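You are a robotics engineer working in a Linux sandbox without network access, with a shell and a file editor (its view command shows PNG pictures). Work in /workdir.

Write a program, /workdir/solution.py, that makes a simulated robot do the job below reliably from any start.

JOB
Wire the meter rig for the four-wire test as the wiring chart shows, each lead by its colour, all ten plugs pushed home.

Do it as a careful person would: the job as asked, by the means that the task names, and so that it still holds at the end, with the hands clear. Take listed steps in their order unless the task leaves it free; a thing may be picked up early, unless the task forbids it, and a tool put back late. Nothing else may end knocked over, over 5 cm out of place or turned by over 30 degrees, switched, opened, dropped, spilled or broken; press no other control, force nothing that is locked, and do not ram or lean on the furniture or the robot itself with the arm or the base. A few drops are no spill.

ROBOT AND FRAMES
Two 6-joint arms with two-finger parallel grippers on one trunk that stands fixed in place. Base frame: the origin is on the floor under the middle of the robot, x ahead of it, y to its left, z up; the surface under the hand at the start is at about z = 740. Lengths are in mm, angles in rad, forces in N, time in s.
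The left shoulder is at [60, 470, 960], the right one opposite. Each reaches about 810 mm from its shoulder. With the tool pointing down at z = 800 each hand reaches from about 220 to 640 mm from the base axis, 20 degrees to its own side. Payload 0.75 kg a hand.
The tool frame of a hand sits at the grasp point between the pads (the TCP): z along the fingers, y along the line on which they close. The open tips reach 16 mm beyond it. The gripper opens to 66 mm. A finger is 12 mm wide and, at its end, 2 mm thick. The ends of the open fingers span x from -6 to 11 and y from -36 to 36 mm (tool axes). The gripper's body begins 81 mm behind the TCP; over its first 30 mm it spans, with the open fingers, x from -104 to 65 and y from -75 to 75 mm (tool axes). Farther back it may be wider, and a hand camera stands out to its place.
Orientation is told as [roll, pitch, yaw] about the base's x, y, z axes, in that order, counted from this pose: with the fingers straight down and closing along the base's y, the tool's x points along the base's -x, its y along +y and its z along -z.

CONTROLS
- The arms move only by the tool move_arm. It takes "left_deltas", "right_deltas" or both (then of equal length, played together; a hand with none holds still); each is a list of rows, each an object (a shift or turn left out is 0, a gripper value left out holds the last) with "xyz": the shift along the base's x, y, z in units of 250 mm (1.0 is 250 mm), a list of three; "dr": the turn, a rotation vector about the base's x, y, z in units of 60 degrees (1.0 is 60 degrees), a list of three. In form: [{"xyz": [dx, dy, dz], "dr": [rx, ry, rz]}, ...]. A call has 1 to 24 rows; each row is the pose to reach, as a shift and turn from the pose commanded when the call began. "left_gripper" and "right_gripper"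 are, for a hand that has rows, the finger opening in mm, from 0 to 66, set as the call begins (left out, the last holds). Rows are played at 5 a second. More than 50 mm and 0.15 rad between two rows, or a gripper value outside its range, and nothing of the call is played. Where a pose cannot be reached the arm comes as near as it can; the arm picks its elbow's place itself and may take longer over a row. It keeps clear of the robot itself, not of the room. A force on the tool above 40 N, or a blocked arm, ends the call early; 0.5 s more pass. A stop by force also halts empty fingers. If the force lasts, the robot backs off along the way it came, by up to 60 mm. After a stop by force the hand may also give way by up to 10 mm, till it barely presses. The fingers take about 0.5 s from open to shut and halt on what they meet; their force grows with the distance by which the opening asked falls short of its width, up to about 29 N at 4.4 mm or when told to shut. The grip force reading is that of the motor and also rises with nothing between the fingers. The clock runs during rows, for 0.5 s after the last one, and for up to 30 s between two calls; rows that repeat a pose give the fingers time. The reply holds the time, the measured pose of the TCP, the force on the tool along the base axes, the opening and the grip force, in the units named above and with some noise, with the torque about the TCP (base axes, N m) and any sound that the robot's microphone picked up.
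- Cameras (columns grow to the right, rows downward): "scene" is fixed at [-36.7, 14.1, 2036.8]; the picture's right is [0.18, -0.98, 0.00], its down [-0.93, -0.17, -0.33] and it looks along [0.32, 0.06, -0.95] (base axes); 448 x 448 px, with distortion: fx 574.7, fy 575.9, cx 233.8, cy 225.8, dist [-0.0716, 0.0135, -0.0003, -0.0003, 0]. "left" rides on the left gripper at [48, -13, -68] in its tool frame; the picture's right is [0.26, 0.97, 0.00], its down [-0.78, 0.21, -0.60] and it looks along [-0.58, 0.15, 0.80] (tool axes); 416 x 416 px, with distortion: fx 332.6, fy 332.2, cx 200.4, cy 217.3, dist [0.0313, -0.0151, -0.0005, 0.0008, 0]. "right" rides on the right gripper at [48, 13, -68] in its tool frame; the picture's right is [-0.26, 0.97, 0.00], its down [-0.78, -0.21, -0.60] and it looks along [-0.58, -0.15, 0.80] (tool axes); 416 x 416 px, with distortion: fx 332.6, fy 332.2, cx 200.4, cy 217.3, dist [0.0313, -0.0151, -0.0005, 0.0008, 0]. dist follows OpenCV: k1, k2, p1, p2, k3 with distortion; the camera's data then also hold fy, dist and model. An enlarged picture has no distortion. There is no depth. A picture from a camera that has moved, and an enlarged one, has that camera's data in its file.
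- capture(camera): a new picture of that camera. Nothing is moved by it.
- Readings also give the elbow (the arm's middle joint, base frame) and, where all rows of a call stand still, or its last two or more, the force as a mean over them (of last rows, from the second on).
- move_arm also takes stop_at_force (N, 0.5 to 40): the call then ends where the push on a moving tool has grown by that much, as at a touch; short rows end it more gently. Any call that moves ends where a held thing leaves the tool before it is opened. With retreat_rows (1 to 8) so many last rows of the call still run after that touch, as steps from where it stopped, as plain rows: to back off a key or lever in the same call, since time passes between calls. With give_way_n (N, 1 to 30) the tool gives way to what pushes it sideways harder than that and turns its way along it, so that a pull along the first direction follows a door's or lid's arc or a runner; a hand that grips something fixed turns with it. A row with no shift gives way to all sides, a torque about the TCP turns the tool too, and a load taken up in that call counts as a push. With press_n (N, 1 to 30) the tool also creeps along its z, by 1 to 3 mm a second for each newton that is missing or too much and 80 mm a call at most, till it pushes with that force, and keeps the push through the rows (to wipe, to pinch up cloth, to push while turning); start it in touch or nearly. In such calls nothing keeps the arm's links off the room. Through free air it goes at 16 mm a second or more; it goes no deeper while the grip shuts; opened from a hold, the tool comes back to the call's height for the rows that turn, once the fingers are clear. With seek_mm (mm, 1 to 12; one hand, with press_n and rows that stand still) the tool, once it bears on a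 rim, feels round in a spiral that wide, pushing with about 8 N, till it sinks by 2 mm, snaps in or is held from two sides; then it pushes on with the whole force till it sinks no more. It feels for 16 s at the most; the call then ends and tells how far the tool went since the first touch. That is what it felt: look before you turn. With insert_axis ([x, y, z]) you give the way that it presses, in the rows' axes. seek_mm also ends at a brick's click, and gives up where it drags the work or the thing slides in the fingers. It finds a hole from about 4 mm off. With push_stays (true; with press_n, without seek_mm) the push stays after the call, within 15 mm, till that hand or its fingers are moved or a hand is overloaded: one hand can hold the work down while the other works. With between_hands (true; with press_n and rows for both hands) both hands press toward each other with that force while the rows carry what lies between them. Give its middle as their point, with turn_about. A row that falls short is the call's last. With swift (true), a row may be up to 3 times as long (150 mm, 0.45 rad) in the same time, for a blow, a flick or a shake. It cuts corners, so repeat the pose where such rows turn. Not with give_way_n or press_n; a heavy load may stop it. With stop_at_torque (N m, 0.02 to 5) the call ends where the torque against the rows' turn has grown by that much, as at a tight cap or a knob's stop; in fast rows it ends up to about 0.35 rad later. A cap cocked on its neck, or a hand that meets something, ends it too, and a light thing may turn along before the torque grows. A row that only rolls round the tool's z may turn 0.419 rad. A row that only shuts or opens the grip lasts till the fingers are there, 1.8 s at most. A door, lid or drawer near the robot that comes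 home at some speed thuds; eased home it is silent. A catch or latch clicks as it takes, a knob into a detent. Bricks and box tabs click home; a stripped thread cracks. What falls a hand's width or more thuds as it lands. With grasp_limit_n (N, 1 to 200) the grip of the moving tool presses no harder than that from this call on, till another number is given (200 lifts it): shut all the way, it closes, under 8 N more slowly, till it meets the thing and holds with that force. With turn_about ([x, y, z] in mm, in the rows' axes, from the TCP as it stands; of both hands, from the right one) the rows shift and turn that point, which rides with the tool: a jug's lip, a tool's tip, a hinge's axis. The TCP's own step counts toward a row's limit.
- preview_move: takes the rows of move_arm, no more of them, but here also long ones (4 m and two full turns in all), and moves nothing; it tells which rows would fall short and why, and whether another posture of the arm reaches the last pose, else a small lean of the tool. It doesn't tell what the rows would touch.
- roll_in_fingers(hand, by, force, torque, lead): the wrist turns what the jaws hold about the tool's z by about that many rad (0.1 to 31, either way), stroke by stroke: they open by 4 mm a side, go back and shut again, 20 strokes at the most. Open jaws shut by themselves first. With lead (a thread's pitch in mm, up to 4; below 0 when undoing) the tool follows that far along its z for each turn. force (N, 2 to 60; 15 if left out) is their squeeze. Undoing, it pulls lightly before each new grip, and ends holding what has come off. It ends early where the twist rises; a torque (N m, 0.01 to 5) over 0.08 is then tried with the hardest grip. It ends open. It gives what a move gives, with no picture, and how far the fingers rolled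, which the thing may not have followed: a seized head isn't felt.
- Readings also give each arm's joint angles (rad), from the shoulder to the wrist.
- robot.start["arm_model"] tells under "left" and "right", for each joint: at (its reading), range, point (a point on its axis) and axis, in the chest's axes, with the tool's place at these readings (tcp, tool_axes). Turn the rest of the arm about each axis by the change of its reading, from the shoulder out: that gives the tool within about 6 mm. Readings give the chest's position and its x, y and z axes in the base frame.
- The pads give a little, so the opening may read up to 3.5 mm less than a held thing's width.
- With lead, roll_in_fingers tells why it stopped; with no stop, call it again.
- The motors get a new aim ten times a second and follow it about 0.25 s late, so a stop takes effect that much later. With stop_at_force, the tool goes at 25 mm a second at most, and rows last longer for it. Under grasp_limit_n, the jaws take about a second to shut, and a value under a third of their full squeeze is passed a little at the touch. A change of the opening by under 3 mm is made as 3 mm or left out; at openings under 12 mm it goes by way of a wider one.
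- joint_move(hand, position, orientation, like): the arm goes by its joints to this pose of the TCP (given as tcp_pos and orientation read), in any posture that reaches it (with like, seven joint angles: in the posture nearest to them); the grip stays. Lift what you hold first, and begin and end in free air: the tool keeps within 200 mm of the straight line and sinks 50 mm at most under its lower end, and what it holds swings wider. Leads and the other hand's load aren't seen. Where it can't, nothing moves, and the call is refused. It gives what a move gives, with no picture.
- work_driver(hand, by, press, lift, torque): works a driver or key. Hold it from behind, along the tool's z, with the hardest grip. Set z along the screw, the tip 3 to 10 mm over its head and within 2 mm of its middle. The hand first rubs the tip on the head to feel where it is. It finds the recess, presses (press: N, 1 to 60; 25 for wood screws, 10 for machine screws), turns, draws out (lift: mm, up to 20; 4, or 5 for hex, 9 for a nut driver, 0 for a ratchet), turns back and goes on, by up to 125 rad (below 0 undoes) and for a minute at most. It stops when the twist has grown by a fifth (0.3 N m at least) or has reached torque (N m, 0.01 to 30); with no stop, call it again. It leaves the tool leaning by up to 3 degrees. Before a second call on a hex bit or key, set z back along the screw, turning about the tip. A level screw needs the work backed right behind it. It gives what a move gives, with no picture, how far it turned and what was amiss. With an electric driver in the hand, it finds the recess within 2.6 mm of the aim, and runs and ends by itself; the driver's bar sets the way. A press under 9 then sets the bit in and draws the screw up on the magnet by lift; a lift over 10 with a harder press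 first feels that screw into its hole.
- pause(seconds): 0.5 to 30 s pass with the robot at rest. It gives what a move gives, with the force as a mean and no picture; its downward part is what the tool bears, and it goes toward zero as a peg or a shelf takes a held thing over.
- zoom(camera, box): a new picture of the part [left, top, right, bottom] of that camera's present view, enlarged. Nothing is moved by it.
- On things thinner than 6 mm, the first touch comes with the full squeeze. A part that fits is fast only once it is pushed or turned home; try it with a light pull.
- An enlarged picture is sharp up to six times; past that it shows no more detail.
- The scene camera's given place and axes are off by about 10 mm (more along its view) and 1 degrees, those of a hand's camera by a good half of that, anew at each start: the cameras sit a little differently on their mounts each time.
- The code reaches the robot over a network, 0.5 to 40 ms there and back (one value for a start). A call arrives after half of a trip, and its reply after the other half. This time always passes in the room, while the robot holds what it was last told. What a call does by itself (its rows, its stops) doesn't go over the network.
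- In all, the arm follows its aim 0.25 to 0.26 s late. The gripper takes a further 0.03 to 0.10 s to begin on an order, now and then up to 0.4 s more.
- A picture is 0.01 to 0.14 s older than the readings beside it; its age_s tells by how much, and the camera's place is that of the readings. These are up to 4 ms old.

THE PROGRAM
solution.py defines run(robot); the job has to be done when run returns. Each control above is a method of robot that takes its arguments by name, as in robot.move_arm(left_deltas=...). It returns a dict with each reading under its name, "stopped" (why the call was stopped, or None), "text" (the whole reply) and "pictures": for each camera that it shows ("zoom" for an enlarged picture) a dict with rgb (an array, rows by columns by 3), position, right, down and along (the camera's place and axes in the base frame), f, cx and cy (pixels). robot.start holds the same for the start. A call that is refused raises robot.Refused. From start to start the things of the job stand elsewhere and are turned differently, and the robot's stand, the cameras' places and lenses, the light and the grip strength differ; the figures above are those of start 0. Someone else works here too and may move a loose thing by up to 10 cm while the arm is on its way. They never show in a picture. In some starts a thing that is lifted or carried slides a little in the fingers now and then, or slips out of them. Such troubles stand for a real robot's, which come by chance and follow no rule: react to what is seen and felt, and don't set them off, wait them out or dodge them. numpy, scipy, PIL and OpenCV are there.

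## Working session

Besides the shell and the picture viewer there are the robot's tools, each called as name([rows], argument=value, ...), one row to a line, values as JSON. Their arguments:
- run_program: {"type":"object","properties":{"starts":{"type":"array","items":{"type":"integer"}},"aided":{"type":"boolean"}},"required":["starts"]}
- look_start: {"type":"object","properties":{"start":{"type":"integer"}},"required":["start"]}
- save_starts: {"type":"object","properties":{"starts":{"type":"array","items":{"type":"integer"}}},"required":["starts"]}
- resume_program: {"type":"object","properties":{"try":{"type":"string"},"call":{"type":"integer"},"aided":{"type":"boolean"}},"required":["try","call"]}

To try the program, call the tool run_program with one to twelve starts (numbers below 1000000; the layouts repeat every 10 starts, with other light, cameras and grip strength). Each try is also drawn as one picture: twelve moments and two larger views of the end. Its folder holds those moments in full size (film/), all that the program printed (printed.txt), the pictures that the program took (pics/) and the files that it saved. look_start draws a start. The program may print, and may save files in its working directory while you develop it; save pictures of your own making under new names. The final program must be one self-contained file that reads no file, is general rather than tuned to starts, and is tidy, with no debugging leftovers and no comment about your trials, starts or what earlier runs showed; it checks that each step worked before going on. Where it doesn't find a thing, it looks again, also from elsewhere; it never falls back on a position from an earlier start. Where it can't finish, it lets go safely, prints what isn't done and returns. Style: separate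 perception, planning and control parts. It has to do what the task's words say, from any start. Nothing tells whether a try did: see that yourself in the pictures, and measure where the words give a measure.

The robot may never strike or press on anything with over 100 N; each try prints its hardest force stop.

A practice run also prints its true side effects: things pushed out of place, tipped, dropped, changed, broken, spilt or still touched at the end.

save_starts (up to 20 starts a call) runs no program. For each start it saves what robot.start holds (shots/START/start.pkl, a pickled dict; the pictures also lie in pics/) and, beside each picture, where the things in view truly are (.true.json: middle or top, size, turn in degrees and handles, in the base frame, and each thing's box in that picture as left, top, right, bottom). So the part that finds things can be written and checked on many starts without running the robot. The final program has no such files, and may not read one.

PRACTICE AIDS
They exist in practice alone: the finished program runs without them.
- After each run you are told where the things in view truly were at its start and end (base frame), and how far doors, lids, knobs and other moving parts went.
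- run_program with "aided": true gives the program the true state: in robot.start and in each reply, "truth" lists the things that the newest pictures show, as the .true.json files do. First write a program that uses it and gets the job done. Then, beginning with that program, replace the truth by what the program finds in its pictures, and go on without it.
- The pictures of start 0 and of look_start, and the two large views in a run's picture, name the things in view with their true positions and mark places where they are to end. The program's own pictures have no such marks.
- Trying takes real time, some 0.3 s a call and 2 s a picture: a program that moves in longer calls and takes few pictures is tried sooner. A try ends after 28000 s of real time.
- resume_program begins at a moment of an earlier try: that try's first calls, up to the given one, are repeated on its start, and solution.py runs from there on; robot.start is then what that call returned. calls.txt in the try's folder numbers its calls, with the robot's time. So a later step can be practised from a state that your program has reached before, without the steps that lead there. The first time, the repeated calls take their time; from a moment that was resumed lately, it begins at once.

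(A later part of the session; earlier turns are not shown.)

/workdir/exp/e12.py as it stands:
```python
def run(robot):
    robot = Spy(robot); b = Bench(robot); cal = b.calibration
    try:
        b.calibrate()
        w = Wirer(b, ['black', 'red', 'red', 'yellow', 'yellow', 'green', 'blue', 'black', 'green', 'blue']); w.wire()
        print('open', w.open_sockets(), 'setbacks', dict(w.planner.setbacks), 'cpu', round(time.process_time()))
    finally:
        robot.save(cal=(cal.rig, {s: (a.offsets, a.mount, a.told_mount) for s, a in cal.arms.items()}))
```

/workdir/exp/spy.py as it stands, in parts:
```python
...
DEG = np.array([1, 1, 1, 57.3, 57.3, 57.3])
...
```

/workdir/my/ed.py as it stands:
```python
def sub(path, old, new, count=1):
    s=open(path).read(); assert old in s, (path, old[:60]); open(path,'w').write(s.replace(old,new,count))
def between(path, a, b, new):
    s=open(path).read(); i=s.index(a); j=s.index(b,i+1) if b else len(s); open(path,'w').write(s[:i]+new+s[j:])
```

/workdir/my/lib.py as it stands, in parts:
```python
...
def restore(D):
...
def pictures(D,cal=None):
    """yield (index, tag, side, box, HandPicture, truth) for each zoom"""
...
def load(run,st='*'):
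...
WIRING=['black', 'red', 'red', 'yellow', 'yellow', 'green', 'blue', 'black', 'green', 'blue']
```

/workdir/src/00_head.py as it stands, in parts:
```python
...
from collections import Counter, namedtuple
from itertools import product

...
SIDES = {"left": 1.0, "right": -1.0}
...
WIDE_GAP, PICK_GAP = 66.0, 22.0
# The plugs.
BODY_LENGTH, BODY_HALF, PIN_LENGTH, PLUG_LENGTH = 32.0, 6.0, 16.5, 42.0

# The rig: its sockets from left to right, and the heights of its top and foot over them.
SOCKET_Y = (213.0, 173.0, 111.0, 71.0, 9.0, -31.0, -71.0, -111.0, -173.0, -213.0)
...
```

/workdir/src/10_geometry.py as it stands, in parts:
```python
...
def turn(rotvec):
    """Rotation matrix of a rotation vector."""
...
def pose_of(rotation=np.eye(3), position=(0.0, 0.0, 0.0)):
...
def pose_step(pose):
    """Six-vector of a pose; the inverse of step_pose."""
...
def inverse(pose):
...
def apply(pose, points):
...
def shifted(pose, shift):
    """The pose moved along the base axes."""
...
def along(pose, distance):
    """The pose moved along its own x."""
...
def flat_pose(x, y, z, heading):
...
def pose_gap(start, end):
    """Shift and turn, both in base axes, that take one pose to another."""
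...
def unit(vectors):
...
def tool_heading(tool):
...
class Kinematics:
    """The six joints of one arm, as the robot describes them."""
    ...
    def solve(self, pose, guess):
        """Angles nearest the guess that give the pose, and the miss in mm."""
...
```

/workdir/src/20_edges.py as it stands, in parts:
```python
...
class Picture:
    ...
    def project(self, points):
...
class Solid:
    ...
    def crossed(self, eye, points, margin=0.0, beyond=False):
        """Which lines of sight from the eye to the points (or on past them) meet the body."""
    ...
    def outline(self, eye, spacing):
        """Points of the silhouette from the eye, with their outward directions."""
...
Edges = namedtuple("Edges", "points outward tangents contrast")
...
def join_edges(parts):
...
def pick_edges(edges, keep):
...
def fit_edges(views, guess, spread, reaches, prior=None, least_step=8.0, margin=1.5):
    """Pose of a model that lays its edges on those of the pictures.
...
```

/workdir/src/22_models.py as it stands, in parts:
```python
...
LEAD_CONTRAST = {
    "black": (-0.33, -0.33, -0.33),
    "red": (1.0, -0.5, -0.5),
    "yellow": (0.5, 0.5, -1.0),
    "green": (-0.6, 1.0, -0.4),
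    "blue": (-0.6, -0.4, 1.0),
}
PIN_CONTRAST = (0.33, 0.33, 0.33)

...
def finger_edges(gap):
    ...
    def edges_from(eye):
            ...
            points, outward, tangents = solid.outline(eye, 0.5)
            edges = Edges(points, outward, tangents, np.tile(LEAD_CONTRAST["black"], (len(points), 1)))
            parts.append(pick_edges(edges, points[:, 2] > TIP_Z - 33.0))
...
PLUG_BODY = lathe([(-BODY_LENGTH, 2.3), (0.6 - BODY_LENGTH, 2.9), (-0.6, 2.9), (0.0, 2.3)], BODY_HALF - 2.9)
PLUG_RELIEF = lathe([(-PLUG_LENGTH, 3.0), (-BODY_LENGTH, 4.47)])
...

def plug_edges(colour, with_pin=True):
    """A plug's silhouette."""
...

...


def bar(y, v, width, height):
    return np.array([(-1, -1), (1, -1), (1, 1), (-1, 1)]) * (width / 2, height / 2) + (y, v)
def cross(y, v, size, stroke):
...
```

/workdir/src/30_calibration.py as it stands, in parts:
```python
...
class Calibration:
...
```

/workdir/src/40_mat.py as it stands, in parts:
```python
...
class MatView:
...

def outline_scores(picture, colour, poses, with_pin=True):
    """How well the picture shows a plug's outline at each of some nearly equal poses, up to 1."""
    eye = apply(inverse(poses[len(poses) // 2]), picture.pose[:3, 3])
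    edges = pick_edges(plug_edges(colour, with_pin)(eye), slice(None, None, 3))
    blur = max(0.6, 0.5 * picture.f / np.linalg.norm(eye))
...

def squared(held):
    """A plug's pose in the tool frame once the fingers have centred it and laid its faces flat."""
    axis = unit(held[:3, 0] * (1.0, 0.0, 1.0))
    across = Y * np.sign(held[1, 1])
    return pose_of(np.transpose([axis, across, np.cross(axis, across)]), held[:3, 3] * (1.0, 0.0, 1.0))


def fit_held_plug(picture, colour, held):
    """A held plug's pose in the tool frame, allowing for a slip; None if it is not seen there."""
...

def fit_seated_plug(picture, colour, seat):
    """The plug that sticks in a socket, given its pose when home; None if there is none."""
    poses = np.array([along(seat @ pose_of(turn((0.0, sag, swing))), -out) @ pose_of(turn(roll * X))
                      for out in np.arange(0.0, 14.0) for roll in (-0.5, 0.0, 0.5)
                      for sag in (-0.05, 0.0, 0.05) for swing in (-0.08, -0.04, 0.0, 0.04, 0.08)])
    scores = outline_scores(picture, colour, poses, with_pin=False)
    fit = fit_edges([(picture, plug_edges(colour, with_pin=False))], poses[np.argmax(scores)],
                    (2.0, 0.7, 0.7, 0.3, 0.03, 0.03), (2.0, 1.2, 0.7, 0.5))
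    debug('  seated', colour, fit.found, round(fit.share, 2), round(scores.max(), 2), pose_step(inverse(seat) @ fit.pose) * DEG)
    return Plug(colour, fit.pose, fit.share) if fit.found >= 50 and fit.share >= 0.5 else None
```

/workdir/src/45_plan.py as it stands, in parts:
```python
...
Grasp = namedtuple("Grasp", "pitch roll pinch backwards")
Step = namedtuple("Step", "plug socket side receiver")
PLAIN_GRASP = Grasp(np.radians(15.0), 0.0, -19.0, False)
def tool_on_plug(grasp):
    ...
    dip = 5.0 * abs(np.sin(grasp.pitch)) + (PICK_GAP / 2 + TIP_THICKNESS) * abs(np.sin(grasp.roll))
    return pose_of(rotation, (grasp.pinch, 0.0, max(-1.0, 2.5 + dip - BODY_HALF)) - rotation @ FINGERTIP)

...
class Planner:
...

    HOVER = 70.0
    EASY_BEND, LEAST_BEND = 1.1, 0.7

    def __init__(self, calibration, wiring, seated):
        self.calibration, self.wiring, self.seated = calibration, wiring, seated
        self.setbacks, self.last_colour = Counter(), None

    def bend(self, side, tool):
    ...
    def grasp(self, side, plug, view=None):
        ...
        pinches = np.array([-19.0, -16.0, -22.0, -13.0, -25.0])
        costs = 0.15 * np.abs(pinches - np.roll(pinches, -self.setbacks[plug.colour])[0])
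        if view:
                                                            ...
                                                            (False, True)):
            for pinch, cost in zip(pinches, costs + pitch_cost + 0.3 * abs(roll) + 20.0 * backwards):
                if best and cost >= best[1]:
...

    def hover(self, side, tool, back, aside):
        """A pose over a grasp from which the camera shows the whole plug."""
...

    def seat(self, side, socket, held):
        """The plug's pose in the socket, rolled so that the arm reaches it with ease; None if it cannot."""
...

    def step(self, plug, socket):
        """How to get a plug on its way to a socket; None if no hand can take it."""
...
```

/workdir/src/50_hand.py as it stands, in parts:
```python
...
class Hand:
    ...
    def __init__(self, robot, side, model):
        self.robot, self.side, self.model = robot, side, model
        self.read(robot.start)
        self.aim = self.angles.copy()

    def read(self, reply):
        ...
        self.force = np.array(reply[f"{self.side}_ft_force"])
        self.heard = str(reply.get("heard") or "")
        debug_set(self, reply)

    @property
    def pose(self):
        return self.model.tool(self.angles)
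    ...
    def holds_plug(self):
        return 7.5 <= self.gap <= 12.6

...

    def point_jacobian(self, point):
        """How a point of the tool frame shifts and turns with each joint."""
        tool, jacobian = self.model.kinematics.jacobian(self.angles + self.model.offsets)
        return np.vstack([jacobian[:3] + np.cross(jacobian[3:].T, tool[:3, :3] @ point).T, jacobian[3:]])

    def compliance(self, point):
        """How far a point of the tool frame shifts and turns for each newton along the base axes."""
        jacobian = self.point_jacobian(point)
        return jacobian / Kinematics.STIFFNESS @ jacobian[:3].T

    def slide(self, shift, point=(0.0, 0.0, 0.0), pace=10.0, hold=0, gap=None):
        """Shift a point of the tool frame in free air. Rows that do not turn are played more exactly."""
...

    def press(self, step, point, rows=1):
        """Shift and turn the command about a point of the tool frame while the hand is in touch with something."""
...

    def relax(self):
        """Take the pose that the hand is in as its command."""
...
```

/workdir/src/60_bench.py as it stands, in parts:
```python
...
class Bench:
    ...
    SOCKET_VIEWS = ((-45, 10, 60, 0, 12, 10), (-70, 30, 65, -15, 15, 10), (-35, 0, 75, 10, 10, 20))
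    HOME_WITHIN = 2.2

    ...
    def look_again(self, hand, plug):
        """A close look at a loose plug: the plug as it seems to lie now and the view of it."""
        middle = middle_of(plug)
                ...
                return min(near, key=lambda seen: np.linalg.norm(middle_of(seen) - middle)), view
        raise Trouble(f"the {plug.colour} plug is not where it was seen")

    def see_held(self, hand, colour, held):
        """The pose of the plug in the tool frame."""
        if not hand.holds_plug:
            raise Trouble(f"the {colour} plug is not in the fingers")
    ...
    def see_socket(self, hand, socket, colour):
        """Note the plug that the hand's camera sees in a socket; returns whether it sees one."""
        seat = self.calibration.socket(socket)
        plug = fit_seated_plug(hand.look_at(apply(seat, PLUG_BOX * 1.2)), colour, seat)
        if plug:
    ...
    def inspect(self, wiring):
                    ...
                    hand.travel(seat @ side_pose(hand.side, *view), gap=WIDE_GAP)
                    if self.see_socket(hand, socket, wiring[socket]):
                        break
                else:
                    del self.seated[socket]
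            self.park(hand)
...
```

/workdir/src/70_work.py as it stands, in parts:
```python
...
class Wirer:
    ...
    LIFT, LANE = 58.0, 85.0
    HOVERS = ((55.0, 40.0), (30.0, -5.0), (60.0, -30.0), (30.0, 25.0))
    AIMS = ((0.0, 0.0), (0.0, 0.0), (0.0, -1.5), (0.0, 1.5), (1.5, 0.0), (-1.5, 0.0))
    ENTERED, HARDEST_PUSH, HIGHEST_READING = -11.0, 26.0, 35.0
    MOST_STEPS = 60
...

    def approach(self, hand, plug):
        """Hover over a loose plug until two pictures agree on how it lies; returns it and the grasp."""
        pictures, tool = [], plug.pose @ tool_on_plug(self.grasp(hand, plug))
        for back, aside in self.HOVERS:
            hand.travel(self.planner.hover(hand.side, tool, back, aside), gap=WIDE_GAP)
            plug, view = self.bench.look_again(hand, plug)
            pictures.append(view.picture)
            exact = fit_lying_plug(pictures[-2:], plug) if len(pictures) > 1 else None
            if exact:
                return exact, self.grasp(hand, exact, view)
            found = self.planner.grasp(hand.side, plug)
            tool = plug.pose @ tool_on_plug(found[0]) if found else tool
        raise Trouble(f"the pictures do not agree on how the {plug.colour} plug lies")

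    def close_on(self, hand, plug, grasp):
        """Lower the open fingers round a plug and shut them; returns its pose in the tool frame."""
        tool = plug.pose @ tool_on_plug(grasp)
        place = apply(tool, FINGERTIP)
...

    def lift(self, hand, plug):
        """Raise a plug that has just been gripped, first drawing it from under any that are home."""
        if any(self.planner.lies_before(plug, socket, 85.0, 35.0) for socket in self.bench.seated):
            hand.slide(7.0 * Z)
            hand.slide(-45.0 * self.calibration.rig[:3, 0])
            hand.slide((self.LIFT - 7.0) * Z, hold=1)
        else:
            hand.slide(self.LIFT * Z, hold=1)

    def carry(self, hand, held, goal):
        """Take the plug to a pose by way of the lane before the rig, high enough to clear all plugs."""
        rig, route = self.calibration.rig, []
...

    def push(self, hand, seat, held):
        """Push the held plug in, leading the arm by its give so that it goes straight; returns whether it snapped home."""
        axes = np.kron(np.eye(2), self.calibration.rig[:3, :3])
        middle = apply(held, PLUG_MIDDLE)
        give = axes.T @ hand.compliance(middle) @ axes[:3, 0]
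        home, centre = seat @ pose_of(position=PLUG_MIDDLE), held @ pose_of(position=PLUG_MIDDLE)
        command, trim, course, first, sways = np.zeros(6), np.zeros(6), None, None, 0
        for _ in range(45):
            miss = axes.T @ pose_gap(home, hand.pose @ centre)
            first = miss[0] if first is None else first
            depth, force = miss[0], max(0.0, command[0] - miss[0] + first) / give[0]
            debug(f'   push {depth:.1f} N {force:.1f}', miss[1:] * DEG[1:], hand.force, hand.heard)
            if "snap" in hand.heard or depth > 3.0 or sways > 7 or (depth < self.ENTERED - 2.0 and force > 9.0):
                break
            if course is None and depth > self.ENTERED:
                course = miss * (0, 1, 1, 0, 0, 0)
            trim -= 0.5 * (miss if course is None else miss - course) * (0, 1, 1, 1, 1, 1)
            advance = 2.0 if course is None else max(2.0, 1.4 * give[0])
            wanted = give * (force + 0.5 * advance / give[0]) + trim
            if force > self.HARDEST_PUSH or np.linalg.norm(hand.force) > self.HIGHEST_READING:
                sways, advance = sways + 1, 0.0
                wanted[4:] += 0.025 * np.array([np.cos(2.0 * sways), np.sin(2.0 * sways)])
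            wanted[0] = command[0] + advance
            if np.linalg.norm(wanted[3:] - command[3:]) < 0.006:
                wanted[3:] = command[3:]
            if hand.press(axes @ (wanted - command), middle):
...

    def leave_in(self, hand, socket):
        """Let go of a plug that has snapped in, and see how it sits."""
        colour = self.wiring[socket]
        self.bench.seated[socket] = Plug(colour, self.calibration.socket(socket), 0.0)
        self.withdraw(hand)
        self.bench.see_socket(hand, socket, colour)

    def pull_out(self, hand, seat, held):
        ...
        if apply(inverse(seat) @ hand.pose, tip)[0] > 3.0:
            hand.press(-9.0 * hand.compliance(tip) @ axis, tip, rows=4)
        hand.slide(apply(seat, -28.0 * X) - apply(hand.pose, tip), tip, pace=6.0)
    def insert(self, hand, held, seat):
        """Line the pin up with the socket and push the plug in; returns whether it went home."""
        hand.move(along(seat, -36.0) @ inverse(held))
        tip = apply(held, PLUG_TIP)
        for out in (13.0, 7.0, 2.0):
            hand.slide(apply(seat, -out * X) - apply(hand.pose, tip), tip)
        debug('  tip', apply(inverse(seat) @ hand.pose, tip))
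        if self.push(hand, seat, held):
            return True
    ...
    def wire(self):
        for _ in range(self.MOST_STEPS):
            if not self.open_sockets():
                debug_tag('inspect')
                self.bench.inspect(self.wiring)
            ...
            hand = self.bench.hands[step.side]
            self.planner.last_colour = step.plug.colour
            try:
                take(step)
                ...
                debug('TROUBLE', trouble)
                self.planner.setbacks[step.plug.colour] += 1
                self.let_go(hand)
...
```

View /workdir/my/seat.png

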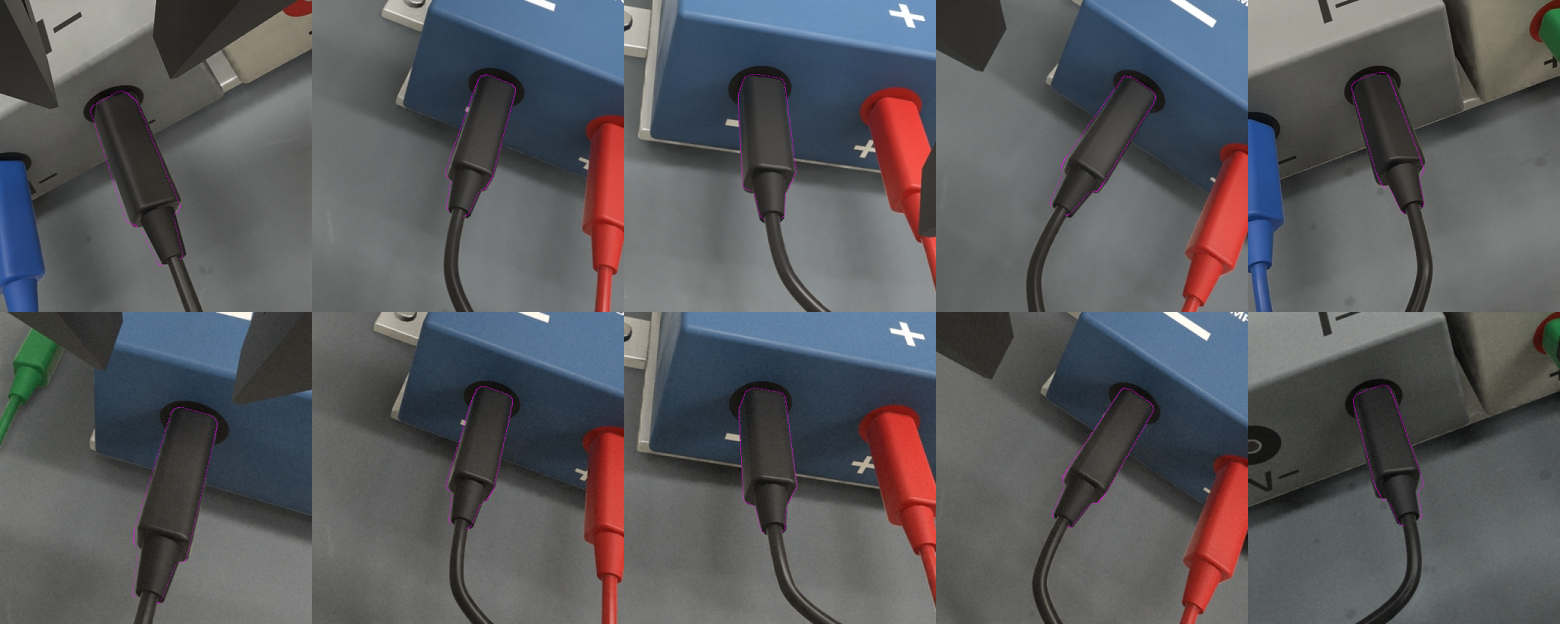

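```bash
cd /workdir && python3 - <<'P'
exec(open('/workdir/my/ed.py').read())
M='src/22_models.py'
between(M,'def plug_edges','def bar(','''def plug_edges(colour, seated=False):
    """A plug's silhouette; of one that is seated, only what stands clear of the socket."""
    solids = [PLUG_BODY, PLUG_RELIEF] + [PLUG_PIN] * (not seated)

    def edges_from(eye):
        parts = []
        for solid in solids:
            points, outward, tangents = solid.outline(eye, 0.5)
            keep = np.hypot(points[:, 1], points[:, 2]) > (0.0 if solid is PLUG_PIN else 2.0)
            for other in solids:
                if other is not solid:
                    keep &= ~other.crossed(eye, points, 0.3, beyond=True)
            if solid is PLUG_RELIEF:
                keep &= ~CORD_STUB.crossed(eye, points, 0.3, beyond=True)
            if seated:
                keep &= points[:, 0] < -9.0
            contrast = PIN_CONTRAST if solid is PLUG_PIN else LEAD_CONTRAST[colour]
            parts.append(pick_edges(Edges(points, outward, tangents, np.tile(contrast, (len(points), 1))), keep))
        return join_edges(parts)
    return edges_from


''')
sub(M,'"black": (-0.33, -0.33, -0.33),','"black": (-0.1, -0.3, -0.6),')
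sub(M,'PIN_CONTRAST = (0.33, 0.33, 0.33)','PIN_CONTRAST, FINGER_CONTRAST = (0.33, 0.33, 0.33), (-0.33, -0.33, -0.33)')
sub(M,'np.tile(LEAD_CONTRAST["black"], (len(points), 1))','np.tile(FINGER_CONTRAST, (len(points), 1))')
F='src/40_mat.py'
sub(F,'poses, with_pin=True)','poses, seated=False)'); sub(F,'plug_edges(colour, with_pin)','plug_edges(colour, seated)')
sub(F,'with_pin=False','seated=True',9)
P
cat > my/t_seat.py <<'P'
exec(open('my/lib.py').read())
import re
for run,st in ((15,0),(16,1),(16,3),(16,4)):
  D=load(run,st); cal=restore(D); want={}
  for l in open(glob.glob(f'runs/{run:03d}_start{st}/dbg.txt')[0]):
    m=re.match(r'\[(\d+)\]\s+seated (\w+)',l)
    if m: want[int(m[1])-1]=m[2]
  out=[]
  for i,tag,s,box,p,tr in pictures(D,cal):
    if i in want:
        k=min([k for k in range(10) if WIRING[k]==want[i]],key=lambda k:np.linalg.norm(p.project(apply(cal.socket(k),PLUG_MIDDLE))-208))
        debug=lambda *a: out.append(f'{a[1][:3]}{k} {a[2]} {a[3]} {a[4]:.2f} x{a[5][0]:.1f}')
        fit_seated_plug(p,WIRING[k],cal.socket(k))
  print(run,st,' | '.join(o for o in out if o.startswith('bla') or float(o.split()[2])<0.85 or abs(float(o.split('x')[-1]))>1))
P
python3 my/t_seat.py
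```

```text
15 0 blu6 50 0.32 0.95 x0.2 | bla0 161 0.96 0.82 x0.9 | bla7 142 0.91 0.92 x-6.2
16 1 blu9 102 0.82 0.56 x2.0 | bla7 49 0.31 0.88 x-0.1 | bla0 107 0.69 0.75 x0.4 | bla0 165 1.0 0.59 x1.4 | bla0 107 0.71 0.68 x-1.3 | bla0 161 0.97 0.73 x0.9 | bla7 131 0.87 0.86 x0.0
16 3 bla0 146 0.95 0.70 x0.2 | bla7 132 0.85 0.85 x0.8 | bla0 160 0.96 0.56 x1.7 | bla0 105 0.69 0.57 x0.3 | bla0 161 0.95 0.63 x1.4 | red2 127 0.84 0.90 x-0.3 | bla7 111 0.73 0.72 x0.4 | blu6 0 0.0 0.01 x-10.0 | blu6 0 0.0 0.02 x-11.0 | blu6 0 0.0 0.01 x-9.0 | blu6 109 0.72 0.74 x0.6
16 4 bla7 158 0.93 0.83 x0.9
```

```bash
cd /workdir && python3 - <<'P'
exec(open('/workdir/my/ed.py').read())
between('src/40_mat.py','def fit_seated_plug',None,'''SEATED_STEPS = np.array([along(pose_of(turn((0.0, sag, swing)), (0.0, aside, -0.4)), -out) @ pose_of(turn(roll * X))
                         for out in np.arange(-1.0, 13.0) for aside in (-0.7, 0.0, 0.7) for roll in (-0.5, 0.0, 0.5)
                         for sag in (-0.04, 0.0, 0.04) for swing in (-0.08, -0.04, -0.02, 0.0, 0.02, 0.04, 0.08)])


def match_seated_plug(picture, colour, seat):
    """The plug that sticks in a socket, given its pose when home; None if there is none."""
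    poses = seat @ SEATED_STEPS
    scores = outline_scores(picture, colour, poses, seated=True)
    debug('  seated', colour, round(scores.max(), 2), pose_step(SEATED_STEPS[np.argmax(scores)]) * DEG)
    return Plug(colour, poses[np.argmax(scores)], scores.max()) if scores.max() >= 0.45 else None
''')
sub('src/60_bench.py','fit_seated_plug','match_seated_plug'); sub('src/60_bench.py','HOME_WITHIN = 2.2','HOME_WITHIN = 3.5')
sub('my/t_seat.py','fit_seated_plug','match_seated_plug')
sub('my/t_seat.py',"f'{a[1][:3]}{k} {a[2]} {a[3]} {a[4]:.2f} x{a[5][0]:.1f}'","f'{a[1][:3]}{k} {a[2]:.2f} x{a[3][0]:.0f}'")
sub('my/t_seat.py',"float(o.split()[2])<0.85","float(o.split()[1])<0.75")
P
python3 my/t_seat.py
```

```text
15 0 bla0 0.85 x-1 | bla7 0.92 x-6
16 1 blu9 0.60 x1 | red2 0.60 x1 | bla7 0.89 x1 | red1 0.73 x0 | bla0 0.80 x-1 | bla0 0.64 x-4 | bla0 0.68 x1 | bla0 0.75 x-1 | bla7 0.86 x1
16 3 blu9 0.68 x1 | bla0 0.73 x-1 | bla7 0.81 x0 | red1 0.64 x0 | bla0 0.61 x1 | bla0 0.58 x1 | bla0 0.69 x-2 | bla7 0.73 x1 | blu6 0.01 x-2 | blu6 0.02 x-10 | blu6 0.01 x-11
16 4 bla7 0.87 x1
```

```bash
cd /workdir && python3 - <<'P'
exec(open('/workdir/my/ed.py').read())
between('src/40_mat.py','def match_seated_plug',None,'''def fit_seated_plug(picture, colour, seat):
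    """The plug that sticks in a socket, given its pose when home; None if there is none."""
    poses = seat @ SEATED_STEPS
    scores = outline_scores(picture, colour, poses, seated=True)
    likeliest = poses[np.argmax(scores)]
    fit = fit_edges([(picture, plug_edges(colour, seated=True))], likeliest, (3.0, 0.7, 0.4, 0.2, 0.02, 0.02),
                    (3.0, 2.0, 1.2, 0.7, 0.5))
    pose = fit.pose if fit.share >= 0.6 else likeliest
    debug('  seated', colour, round(scores.max(), 2), pose_step(inverse(seat) @ pose) * DEG, round(fit.share, 2))
    return Plug(colour, pose, scores.max()) if scores.max() >= 0.42 else None
''')
sub('src/60_bench.py','match_seated_plug','fit_seated_plug')
sub('my/t_seat.py','match_seated_plug','fit_seated_plug'); sub('my/t_seat.py',"x{a[3][0]:.0f}'","{a[4]} x{a[3][0]:.1f}'")
P
python3 my/t_seat.py
```

```text
15 0 bla0 0.85 0.92 x0.4 | bla7 0.92 0.91 x-6.2
16 1 blu9 0.60 0.84 x2.0 | red2 0.60 1.0 x0.5 | bla7 0.89 1.0 x0.4 | red1 0.73 0.99 x0.3 | bla0 0.80 0.71 x0.5 | bla0 0.64 0.64 x-0.2 | bla0 0.68 0.72 x0.5 | bla0 0.75 0.99 x0.8 | bla7 0.86 0.86 x0.8
16 3 blu9 0.68 0.92 x-0.4 | bla0 0.73 0.99 x0.9 | bla7 0.81 0.85 x0.9 | red1 0.64 1.0 x0.1 | bla0 0.61 0.91 x1.2 | bla0 0.58 0.7 x1.1 | bla0 0.69 0.76 x0.5 | bla7 0.73 0.76 x1.2 | blu6 0.01 0.0 x-2.0 | blu6 0.02 0.0 x-10.0 | blu6 0.01 0.0 x-11.0
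16 4 bla7 0.87 0.91 x0.8
```

```bash
cd /workdir && python3 - <<'P'
exec(open('/workdir/my/ed.py').read())
sub('src/00_head.py','from itertools import product','from itertools import permutations, product')
sub('src/00_head.py','BODY_LENGTH, BODY_HALF, PIN_LENGTH, PLUG_LENGTH = 32.0, 6.0, 16.5, 42.0','BODY_LENGTH, BODY_HALF, PIN_LENGTH, PLUG_LENGTH = 32.0, 6.0, 16.5, 42.0\nCORD_LENGTH = 390.0')
F='src/40_mat.py'
between(F,'def squared','SEATED_STEPS','''def unrolled_in_hand(held):
    """A plug's pose in the tool frame, turned about its axis till its sides face the fingers."""
    axis = held[:3, 0]
    across = unit(Y - axis[1] * axis) * -np.sign(axis[0])
    return pose_of(np.transpose([axis, across, np.cross(axis, across)]), held[:3, 3])


def squared(held):
    """A plug's pose in the tool frame once the fingers have centred it."""
    return unrolled_in_hand(pose_of(np.diag([1.0, 0.0, 1.0]) @ held[:3, :3] / np.hypot(*held[::2, 0][:2]), held[:3, 3] * (1, 0, 1)))


def fit_held_plug(picture, colour, held, gap):
    """A held plug's pose in the tool frame, allowing for a slip; None if it is not seen there."""
    held, best = squared(held), None
    rolls, roll_spread = ((0.0,), 0.08) if gap < 11.5 else ((np.pi / 4, 0.35, -0.35, 0.0), 0.25)
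    slips = sorted(product((0, -5, 5, -10, 10), (0.0, -0.25, 0.25)), key=lambda slip: abs(slip[0]) + 24 * abs(slip[1]))
    for (slip, tilt), roll in product(slips, rolls):
        guess = picture.tool @ held @ about_middle(tilt * Y, slip * X) @ pose_of(turn(roll * X))
        fit = fit_edges([(picture, plug_edges(colour))], guess, (3.0, 0.6 if roll else 0.4, 3.0, roll_spread, 0.15, 0.03),
                        (4.0, 2.0, 1.0, 0.6, 0.4), margin=0.8)
        if best is None or fit.found * fit.share > best.found * best.share:
            best = fit
        if best.share >= 0.8 and best.found >= 80 and roll == rolls[-1]:
            break
    debug('  held', best.found, round(best.share, 2), pose_step(inverse(picture.tool @ held) @ best.pose) * DEG, gap)
    return unrolled_in_hand(inverse(picture.tool) @ best.pose) if best.share >= 0.5 and best.found >= 40 else None


''')
between(F,'def squared','def fit_held_plug','''def squared(held):
    """A plug's pose in the tool frame once the fingers have centred it."""
    centred = held * np.array([[1.0], [0.0], [1.0], [1.0]])
    centred[:3, 0] = unit(centred[:3, 0])
    return unrolled_in_hand(centred)


''')
sub('src/60_bench.py','colour, held)\n\n    def see_socket','colour, held, hand.gap)\n\n    def see_socket')
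H='src/50_hand.py'
sub(H,'7.5 <= self.gap <= 12.6','7.5 <= self.gap <= 13.3')
sub(H,'''        self.robot, self.side, self.model = robot, side, model
''','''        self.robot, self.side, self.model = robot, side, model
        self.heard = ""
''')
sub(H,'''self.heard = str(reply.get("heard") or "")''','''self.heard += str(reply.get("heard") or "")''')
sub(H,'''    @property
    def pose(self):''','''    def has_heard(self, sound):
        """Whether that sound was heard since this was last asked."""
        heard, self.heard = sound in self.heard, self.heard.replace(sound, "")
        return heard

    @property
    def pose(self):''')
between(H,'    def compliance','    def slide','''    def compliance(self, point, pose):
        """How far a point of the tool frame shifts and turns for each newton along the base axes, at a tool pose."""
        jacobian = self.point_jacobian(point, self.model.solve(pose, self.angles)[0])
        return jacobian / Kinematics.STIFFNESS @ jacobian[:3].T

''')
sub(H,'def point_jacobian(self, point):','def point_jacobian(self, point, angles):')
sub(H,'''        tool, jacobian = self.model.kinematics.jacobian(self.angles + self.model.offsets)
        return np.vstack''','''        tool, jacobian = self.model.kinematics.jacobian(angles + self.model.offsets)
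        return np.vstack''')
sub(H,'jacobian = self.point_jacobian(point)\n        to_joints','jacobian = self.point_jacobian(point, self.angles)\n        to_joints')
between(H,'    def press','    def relax','''    def press(self, shift, rows=1):
        """Shift the command while the hand is in touch with something; returns why it was stopped, if it was."""
        aim = self.model.solve(shifted(self.model.tool(self.aim), shift), self.aim)[0]
        stopped = self.send([np.r_[shift, np.zeros(3)] * (row + 1) / rows for row in range(rows)])
        if not stopped:
            self.aim = aim
        return stopped

''')

PL='src/45_plan.py'
sub(PL,'Step = namedtuple("Step", "plug socket side receiver")','Step = namedtuple("Step", "plug socket side receiver keep_clear", defaults=((),))')
sub(PL,'max(-1.0, 2.5 + dip - BODY_HALF)','max(-1.6, 1.0 + dip - BODY_HALF)')
sub(PL,'''        self.setbacks, self.last_colour = Counter(), None
''','''        self.setbacks, self.asides, self.last_colour = Counter(), Counter(), None

    def failures(self, colour):
        return sum(self.setbacks[colour, side] for side in SIDES)

    def sockets(self, colour):
        return [socket for socket, wanted in enumerate(self.wiring) if wanted == colour]
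''')
sub(PL,'np.roll(pinches, -self.setbacks[plug.colour])[0]','np.roll(pinches, -self.failures(plug.colour))[0]')
sub(PL,'0.3 * abs(roll)','roll ** 2 / 40.0')
between(PL,'    def hover','    def seat(','''    def hover(self, side, plug, grasp, orbit):
        """A pose behind and over a grasp, swung round the plug, from which the camera shows all of it."""
        tool, middle = plug.pose @ tool_on_plug(grasp), middle_of(plug)
        back = (15.0 + 65.0 * grasp.pitch) * turn(tool_heading(tool) * Z)[:, 0]
        for share, up in product((1.0, -1.0, 0.6, -0.6, 0.0), self.HOVER + np.array([-8.0, 12.0, 32.0])):
            swing = flat_pose(*middle, -SIDES[side] * orbit * share) @ pose_of(position=-middle)
            pose = swing @ shifted(tool, up * Z - back)
            if self.bend(side, pose) >= self.LEAST_BEND and self.clearance(pose, WIDE_GAP) > 12.0:
                return pose
        return shifted(tool, self.HOVER * Z)

''')
between(PL,'    def step(',None,'''    def taker(self, plug, servers=tuple(SIDES)):
        """The hand that had best take a loose plug, favouring those that can plug it in; None if neither can."""
        options = [(found[1] + 8.0 * (side not in servers) + 2.0 * (side != servers[0])
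                    + 4.0 * self.setbacks[plug.colour, side], side)
                   for side, found in ((side, self.grasp(side, plug)) for side in SIDES) if found]
        return min(options)[1] if options else None

    def covered(self, colours, points, margin=25.0):
        """Which points lie where the cords of these leads will hang."""
        ahead, aside, _ = np.moveaxis(apply(inverse(self.calibration.rig), points), -1, 0)
        covered = np.zeros(aside.shape, bool)
        for colour in colours:
            left, right = (SOCKET_Y[socket] for socket in self.sockets(colour))
            depth = PLUG_LENGTH + 0.35 * np.sqrt(CORD_LENGTH ** 2 - (left - right) ** 2)
            covered |= (ahead > -depth - 0.5 * margin) & (aside < left + margin) & (aside > right - margin)
        return covered

    def way_out(self, plug, colours):
        """How far a loose plug has to be moved to be clear of the cords of these leads."""
        shifts = np.multiply.outer(np.arange(0.0, 600.0, 20.0), [Y, -Y, -X])
        points = apply(plug.pose, np.outer([0.0, -PLUG_LENGTH], X)) + shifts[:, :, None]
        clear = ~self.covered(colours, points).any(-1) & (points[..., 0].min(-1) > self.NEAREST_X - PLUG_LENGTH)
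        return 20.0 * np.argmax(clear.any(-1))

    def order(self, loose):
        """The order of the unfinished leads in which the fewest loose plugs end up under a cord."""
        colours = sorted({plug.colour for plug in loose})
        urgency = {colour: 400.0 * any(socket in self.seated for socket in self.sockets(colour))
                   + 200.0 * (colour == self.last_colour) + 5.0 * self.asides[colour] - 120.0 * self.failures(colour)
                   for colour in colours}
        costs = {}

        def clearing(colour, earlier):
            if (colour, earlier) not in costs:
                ways = [self.way_out(plug, earlier) for plug in loose if plug.colour == colour]
                costs[colour, earlier] = sum(way + 100.0 * (way > 0) for way in ways)
            return costs[colour, earlier]

        return min(permutations(colours), key=lambda order: sum(
            clearing(colour, frozenset(order[:place])) + min(place, 1 + 0.1 * place) * urgency[colour]
            for place, colour in enumerate(order)))

    def pairs(self, colour, loose):
        """The loose plugs of a lead with their sockets, the one nearer the middle first."""
        sockets = [socket for socket in self.sockets(colour) if socket not in self.seated]
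        plugs = sorted([plug for plug in loose if plug.colour == colour], key=lambda plug: -plug.score)
        if len(sockets) == 1 or len(plugs) == 1:
            return [(plug, min(sockets, key=lambda socket: abs(self.calibration.socket(socket)[1, 3] - plug.pose[1, 3])))
                    for plug in plugs]
        pairs = zip(sorted(plugs[:2], key=lambda plug: -plug.pose[1, 3]), sockets)
        return sorted(pairs, key=lambda pair: abs(pair[0].pose[1, 3]))

    def step_aside(self, plug, keep_clear):
        """The step that moves a loose plug out of the way; None if that has been tried enough."""
        side = self.taker(plug) if self.asides[plug.colour] < 5 else None
        if side:
            self.asides[plug.colour] += 1
            return Step(plug, None, side, side, keep_clear)
        return None

    def next_step(self, loose):
        """The most promising step; None if no loose plug is wanted and within reach."""
        sure = [plug for plug in loose if plug.score >= 0.7]
        for plugs in (sure, loose):
            order = self.order(plugs)
            for colour in order:
                for plug, socket in self.pairs(colour, plugs):
                    servers = self.servers(socket)
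                    side = self.taker(plug, servers)
                    if not side:
                        continue
                    self.last_colour = colour
                    for other in sorted(sure, key=lambda other: -abs(other.pose[1, 3])):
                        if other.colour == colour:
                            blocks = other is not plug and side in servers and self.lies_before(other, socket)
                        else:
                            blocks = self.way_out(other, [colour]) > 0
                        aside = blocks and self.step_aside(other, {colour, *order[:order.index(other.colour)]})
                        if aside:
                            return aside
                    return Step(plug, socket if side in servers else None, side, servers[0])
        return None

    def resting_place(self, step, held, tool, loose, views):
        """A free place at which this hand can lay its plug down and the receiver can take it."""
        places = np.array([flat_pose(x, y, self.calibration.mat_z(x, y) + BODY_HALF, heading)
                           for x in np.arange(self.NEAREST_X, self.calibration.rig[0, 3] - 69.0, 12.0)
                           for y in np.arange(-348.0, 450.0, 12.0) for heading in np.radians((0, -35, 35, -70, 70))])
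        footprint = np.array(list(product(np.arange(-44.0, 13.0, 3.0), np.arange(-15.0, 16.0, 3.0), (0.0,))))
        points = footprint @ places[:, :3, :3].transpose(0, 2, 1) + places[:, None, :3, 3]
        costs = 600.0 * np.max([view.clutter(points) for view in views], axis=0).mean(1)
        costs += 0.3 * np.linalg.norm(places[:, :2, 3] - tool[:2, 3], axis=1) + 100.0 * np.abs(places[:, 1, 0])
        costs += 500.0 * self.covered(step.keep_clear, points, 35.0).any(1)
        costs += 1.2 * np.maximum(0.0, 45.0 - SIDES[step.receiver] * places[:, 1, 3]) * (step.receiver != step.side)
        for other in loose:
            if other is not step.plug:
                costs += 300.0 * (np.linalg.norm(points - middle_of(other), axis=-1).min(1) < 25.0)
        for socket in set(self.sockets(step.plug.colour)) & set(self.seated):
            rear = apply(self.calibration.socket(socket), -PLUG_LENGTH * X)
            costs += 10.0 * np.maximum(0.0, np.linalg.norm(points[:, 0] - rear, axis=1) - 0.82 * CORD_LENGTH)
        for place, roll in product(places[np.argsort(costs)], np.radians((0.0, 10.0, 20.0))):
            rolled = shifted(place, 9.0 * roll * Z) @ pose_of(turn(-SIDES[step.side] * roll * X))
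            laying = rolled @ inverse(held)
            if (abs(tool_heading(laying) - tool_heading(tool)) < 2.1 and self.bend(step.side, laying) >= 0.9
                    and self.bend(step.receiver, place @ tool_on_plug(PLAIN_GRASP)) >= 0.9
                    and self.clearance(laying, PICK_GAP) > 5.0):
                return rolled
        return None
''')
sub(PL,'    HOVER = 70.0\n','    HOVER, NEAREST_X = 70.0, 325.0\n')

W='src/70_work.py'
sub(W,'    HOVERS = ((55.0, 40.0), (30.0, -5.0), (60.0, -30.0), (30.0, 25.0))','    ORBITS = (0.5, 0.0, -0.45, 0.15)')
sub(W,'ENTERED, HARDEST_PUSH, HIGHEST_READING = -11.0, 26.0, 35.0','RIM_DEPTH, USUAL_PUSH, HARDEST_PUSH, HIGHEST_READING = -13.0, 10.0, 26.0, 36.5')
between(W,'    def approach','    def close_on','''    def approach(self, hand, plug):
        """Hover over a loose plug until two pictures agree on how it lies; returns it and the grasp."""
        pictures, grasp = [], self.grasp(hand, plug)
        for orbit in self.ORBITS:
            hand.travel(self.planner.hover(hand.side, plug, grasp, orbit), gap=WIDE_GAP)
            seen, view = self.bench.look_again(hand, plug)
            if not seen:
                continue
            pictures.append(view.picture)
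            exact = fit_lying_plug(pictures[-2:], seen) if len(pictures) > 1 else None
            if exact:
                return exact, self.grasp(hand, exact, view)
            found = self.planner.grasp(hand.side, seen)
            plug, grasp = (seen, found[0]) if found else (plug, grasp)
        raise Trouble(f"the pictures do not agree on how the {plug.colour} plug lies")

''')
between(W,'    def lift','    def carry','''    def lift(self, hand, plug):
        """Raise a plug that has just been gripped, first drawing it from under any that are home."""
        under = max(apply(inverse(self.calibration.rig) @ plug.pose, PLUG_BOX)[:, 0]) + PLUG_LENGTH
        if under > 0 and any(self.planner.lies_before(plug, socket, 85.0, 35.0) for socket in self.bench.seated):
            hand.slide(7.0 * Z)
            hand.slide(-under * self.calibration.rig[:3, 0])
            hand.slide((self.LIFT - 7.0) * Z, hold=1)
        else:
            hand.slide(self.LIFT * Z, hold=1)

''')
between(W,'    def push(','    def leave_in','''    def push(self, hand, seat, held):
        """Push the held plug in, leaning against the arm's give so that it goes straight; returns whether it snapped."""
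        into, axes = inverse(pose_of(self.calibration.rig[:3, :3], seat[:3, 3])), self.calibration.rig[:3, :3]
        pin = apply(held, 0.5 * PLUG_TIP)
        give = axes.T @ hand.compliance(pin, hand.pose)[:3] @ axes[:, 0]
        first = apply(into @ hand.pose, pin)[0]
        command, trim, snapped, stopped = np.zeros(3), np.zeros(3), hand.has_heard("snap") and False, None
        for _ in range(45):
            place = apply(into @ hand.pose, pin)
            depth, force = place[0] - 0.5 * PIN_LENGTH, max(0.0, command[0] - place[0] + first) / give[0]
            debug(f'   push {depth:.1f} N {force:.1f}', np.r_[place[1:], np.degrees(pose_gap(pose_of(axes), hand.pose @ held @ pose_of(turn(-np.arctan2((hand.pose @ held)[2, 1], (hand.pose @ held)[2, 2]) * X)))[4:])], hand.force, hand.heard)
            snapped = hand.has_heard("snap") or depth > 4.0
            if (snapped or stopped or np.linalg.norm(hand.force) > self.HIGHEST_READING
                    or force > (self.HARDEST_PUSH if depth > self.RIM_DEPTH else 9.0)):
                break
            trim[1:] -= 0.6 * place[1:]
            advance = max(2.0, 1.3 * give[0] * (depth > self.RIM_DEPTH))
            wanted = np.r_[command[0] + advance, give[1:] * (force + 0.5 * advance / give[0])] + trim
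            stopped, command = hand.press(axes @ (wanted - command)), wanted
        debug('  pushed', f'{depth:.1f} N {force:.1f}', hand.force, np.linalg.norm(hand.force).round(1), 'snap' * int(snapped), 'bend', hand.angles[2].round(2), stopped and 'STOP')
        if not stopped:
            hand.press(-axes @ give * force, rows=2)
        return snapped or hand.has_heard("snap")

''')
sub(W,'''        command, trim, snapped, stopped = np.zeros(3), np.zeros(3), hand.has_heard("snap") and False, None
''','''        command, trim, stopped = np.zeros(3), np.zeros(3), None
        hand.has_heard("snap")
''')
sub(W,'hand.press(-9.0 * hand.compliance(tip) @ axis, tip, rows=4)','hand.press(-9.0 * hand.compliance(tip, hand.pose)[:3] @ axis, rows=4)')
sub(W,'''        hand.move(along(seat, -36.0) @ inverse(held))
        tip = apply(held, PLUG_TIP)
''','''        tip = apply(held, PLUG_TIP)
        twist = hand.compliance(tip, seat @ inverse(held))[3:] @ seat[:3, 0]
        leaning = pose_of(turn(self.USUAL_PUSH * twist) @ seat[:3, :3], apply(seat, -20.0 * X))
        hand.move(along(leaning, -PIN_LENGTH) @ inverse(held))
''')
sub(W,'''            self.planner.last_colour = step.plug.colour
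''','')
sub(W,'self.planner.setbacks[step.plug.colour] += 1','self.planner.setbacks[step.plug.colour, step.side] += 1')
sub(W,'''            if not self.open_sockets():
                debug_tag''','''            if any([hand.has_heard("pop") for hand in self.bench.hands.values()]) or not self.open_sockets():
                debug_tag''')
sub(W,'''        self.bench.seated[socket] = Plug(colour, self.calibration.socket(socket), 0.0)
''','''        self.bench.seated[socket] = Plug(colour, self.calibration.socket(socket), 0.0)
        for side in SIDES:
            del self.planner.setbacks[colour, side]
''')
B='src/60_bench.py'
sub(B,'''        raise Trouble(f"the {plug.colour} plug is not where it was seen")''','''        return None, None''')
sub(B,'''the plug as it seems to lie now and the view of it."""''','''the plug as it seems to lie now, if it is seen, and the view of it."""''')
sub(B,'if self.see_socket(hand, socket, wiring[socket]):\n                        break\n                else:\n                    del self.seated[socket]',
 '''seen |= self.see_socket(hand, socket, wiring[socket])
                    if seen and self.is_home(socket):
                        break
                if not seen:
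                    del self.seated[socket]''')
sub(B,'''                seat = self.calibration.socket(socket)
                for view''','''                seat, seen = self.calibration.socket(socket), False
                for view''')
P
cat > my/t_plan.py <<'P'
exec(open('my/lib.py').read())
for st in (1,2,3,6,14,15,17,19):
    D=pickle.load(open(f'runs/013_start{st}/log.pkl','rb')); cal=restore(D); T={}
    for l in D['log']:
        for t in l[2].get('truth') or []:
            if t['name'].endswith('plug'): T[t['name'],round(t['centre'][1]/10)]=t
    loose=distinct([Plug(t['name'].split()[0],along(flat_pose(*t['centre'][:2],cal.mat_z(*t['centre'][:2])+6,np.radians(t['yaw']+90)),12.5),0.9) for t in T.values()])
    pl=Planner(cal,WIRING,{}); t=time.time(); o=pl.order(loose); s=pl.next_step(loose)
    print(st,len(loose),[c[:3] for c in o],'parks',[(p.colour[:3],int(w)) for p in loose for w in [pl.way_out(p,o[:o.index(p.colour)])] if w],s.plug.colour,s[1:],round(time.time()-t,2))
P
python3 my/t_plan.py; ./build.sh exp/spy.py exp/e12.py
```

```text
1 10 ['red', 'blu', 'bla', 'gre', 'yel'] parks [('bla', 20), ('bla', 60)] black (None, 'left', 'left', {'blue', 'red'}) 0.17
2 10 ['red', 'blu', 'gre', 'bla', 'yel'] parks [('bla', 60), ('yel', 100), ('yel', 40)] black (None, 'left', 'left', {'blue', 'red', 'green'}) 0.2
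3 10 ['red', 'blu', 'bla', 'gre', 'yel'] parks [('bla', 60), ('bla', 40), ('yel', 60)] black (None, 'left', 'left', {'blue', 'red'}) 0.18
6 10 ['red', 'blu', 'gre', 'bla', 'yel'] parks [('bla', 60), ('bla', 20), ('yel', 20)] black (None, 'left', 'left', {'blue', 'red', 'green'}) 0.18
14 10 ['red', 'blu', 'gre', 'bla', 'yel'] parks [('bla', 40), ('yel', 20), ('gre', 20)] green (None, 'left', 'left', {'blue', 'red'}) 0.15
15 10 ['red', 'blu', 'gre', 'bla', 'yel'] parks [('bla', 80), ('bla', 20)] black (None, 'left', 'left', {'blue', 'red', 'green'}) 0.17
17 10 ['red', 'blu', 'gre', 'bla', 'yel'] parks [('bla', 80), ('bla', 20)] black (None, 'left', 'left', {'blue', 'red', 'green'}) 0.23
19 10 ['blu', 'gre', 'bla', 'red', 'yel'] parks [('red', 140), ('red', 80), ('yel', 40)] yellow (None, 'right', 'right', {'black', 'blue', 'red', 'green'}) 0.16
1771 solution.py
```

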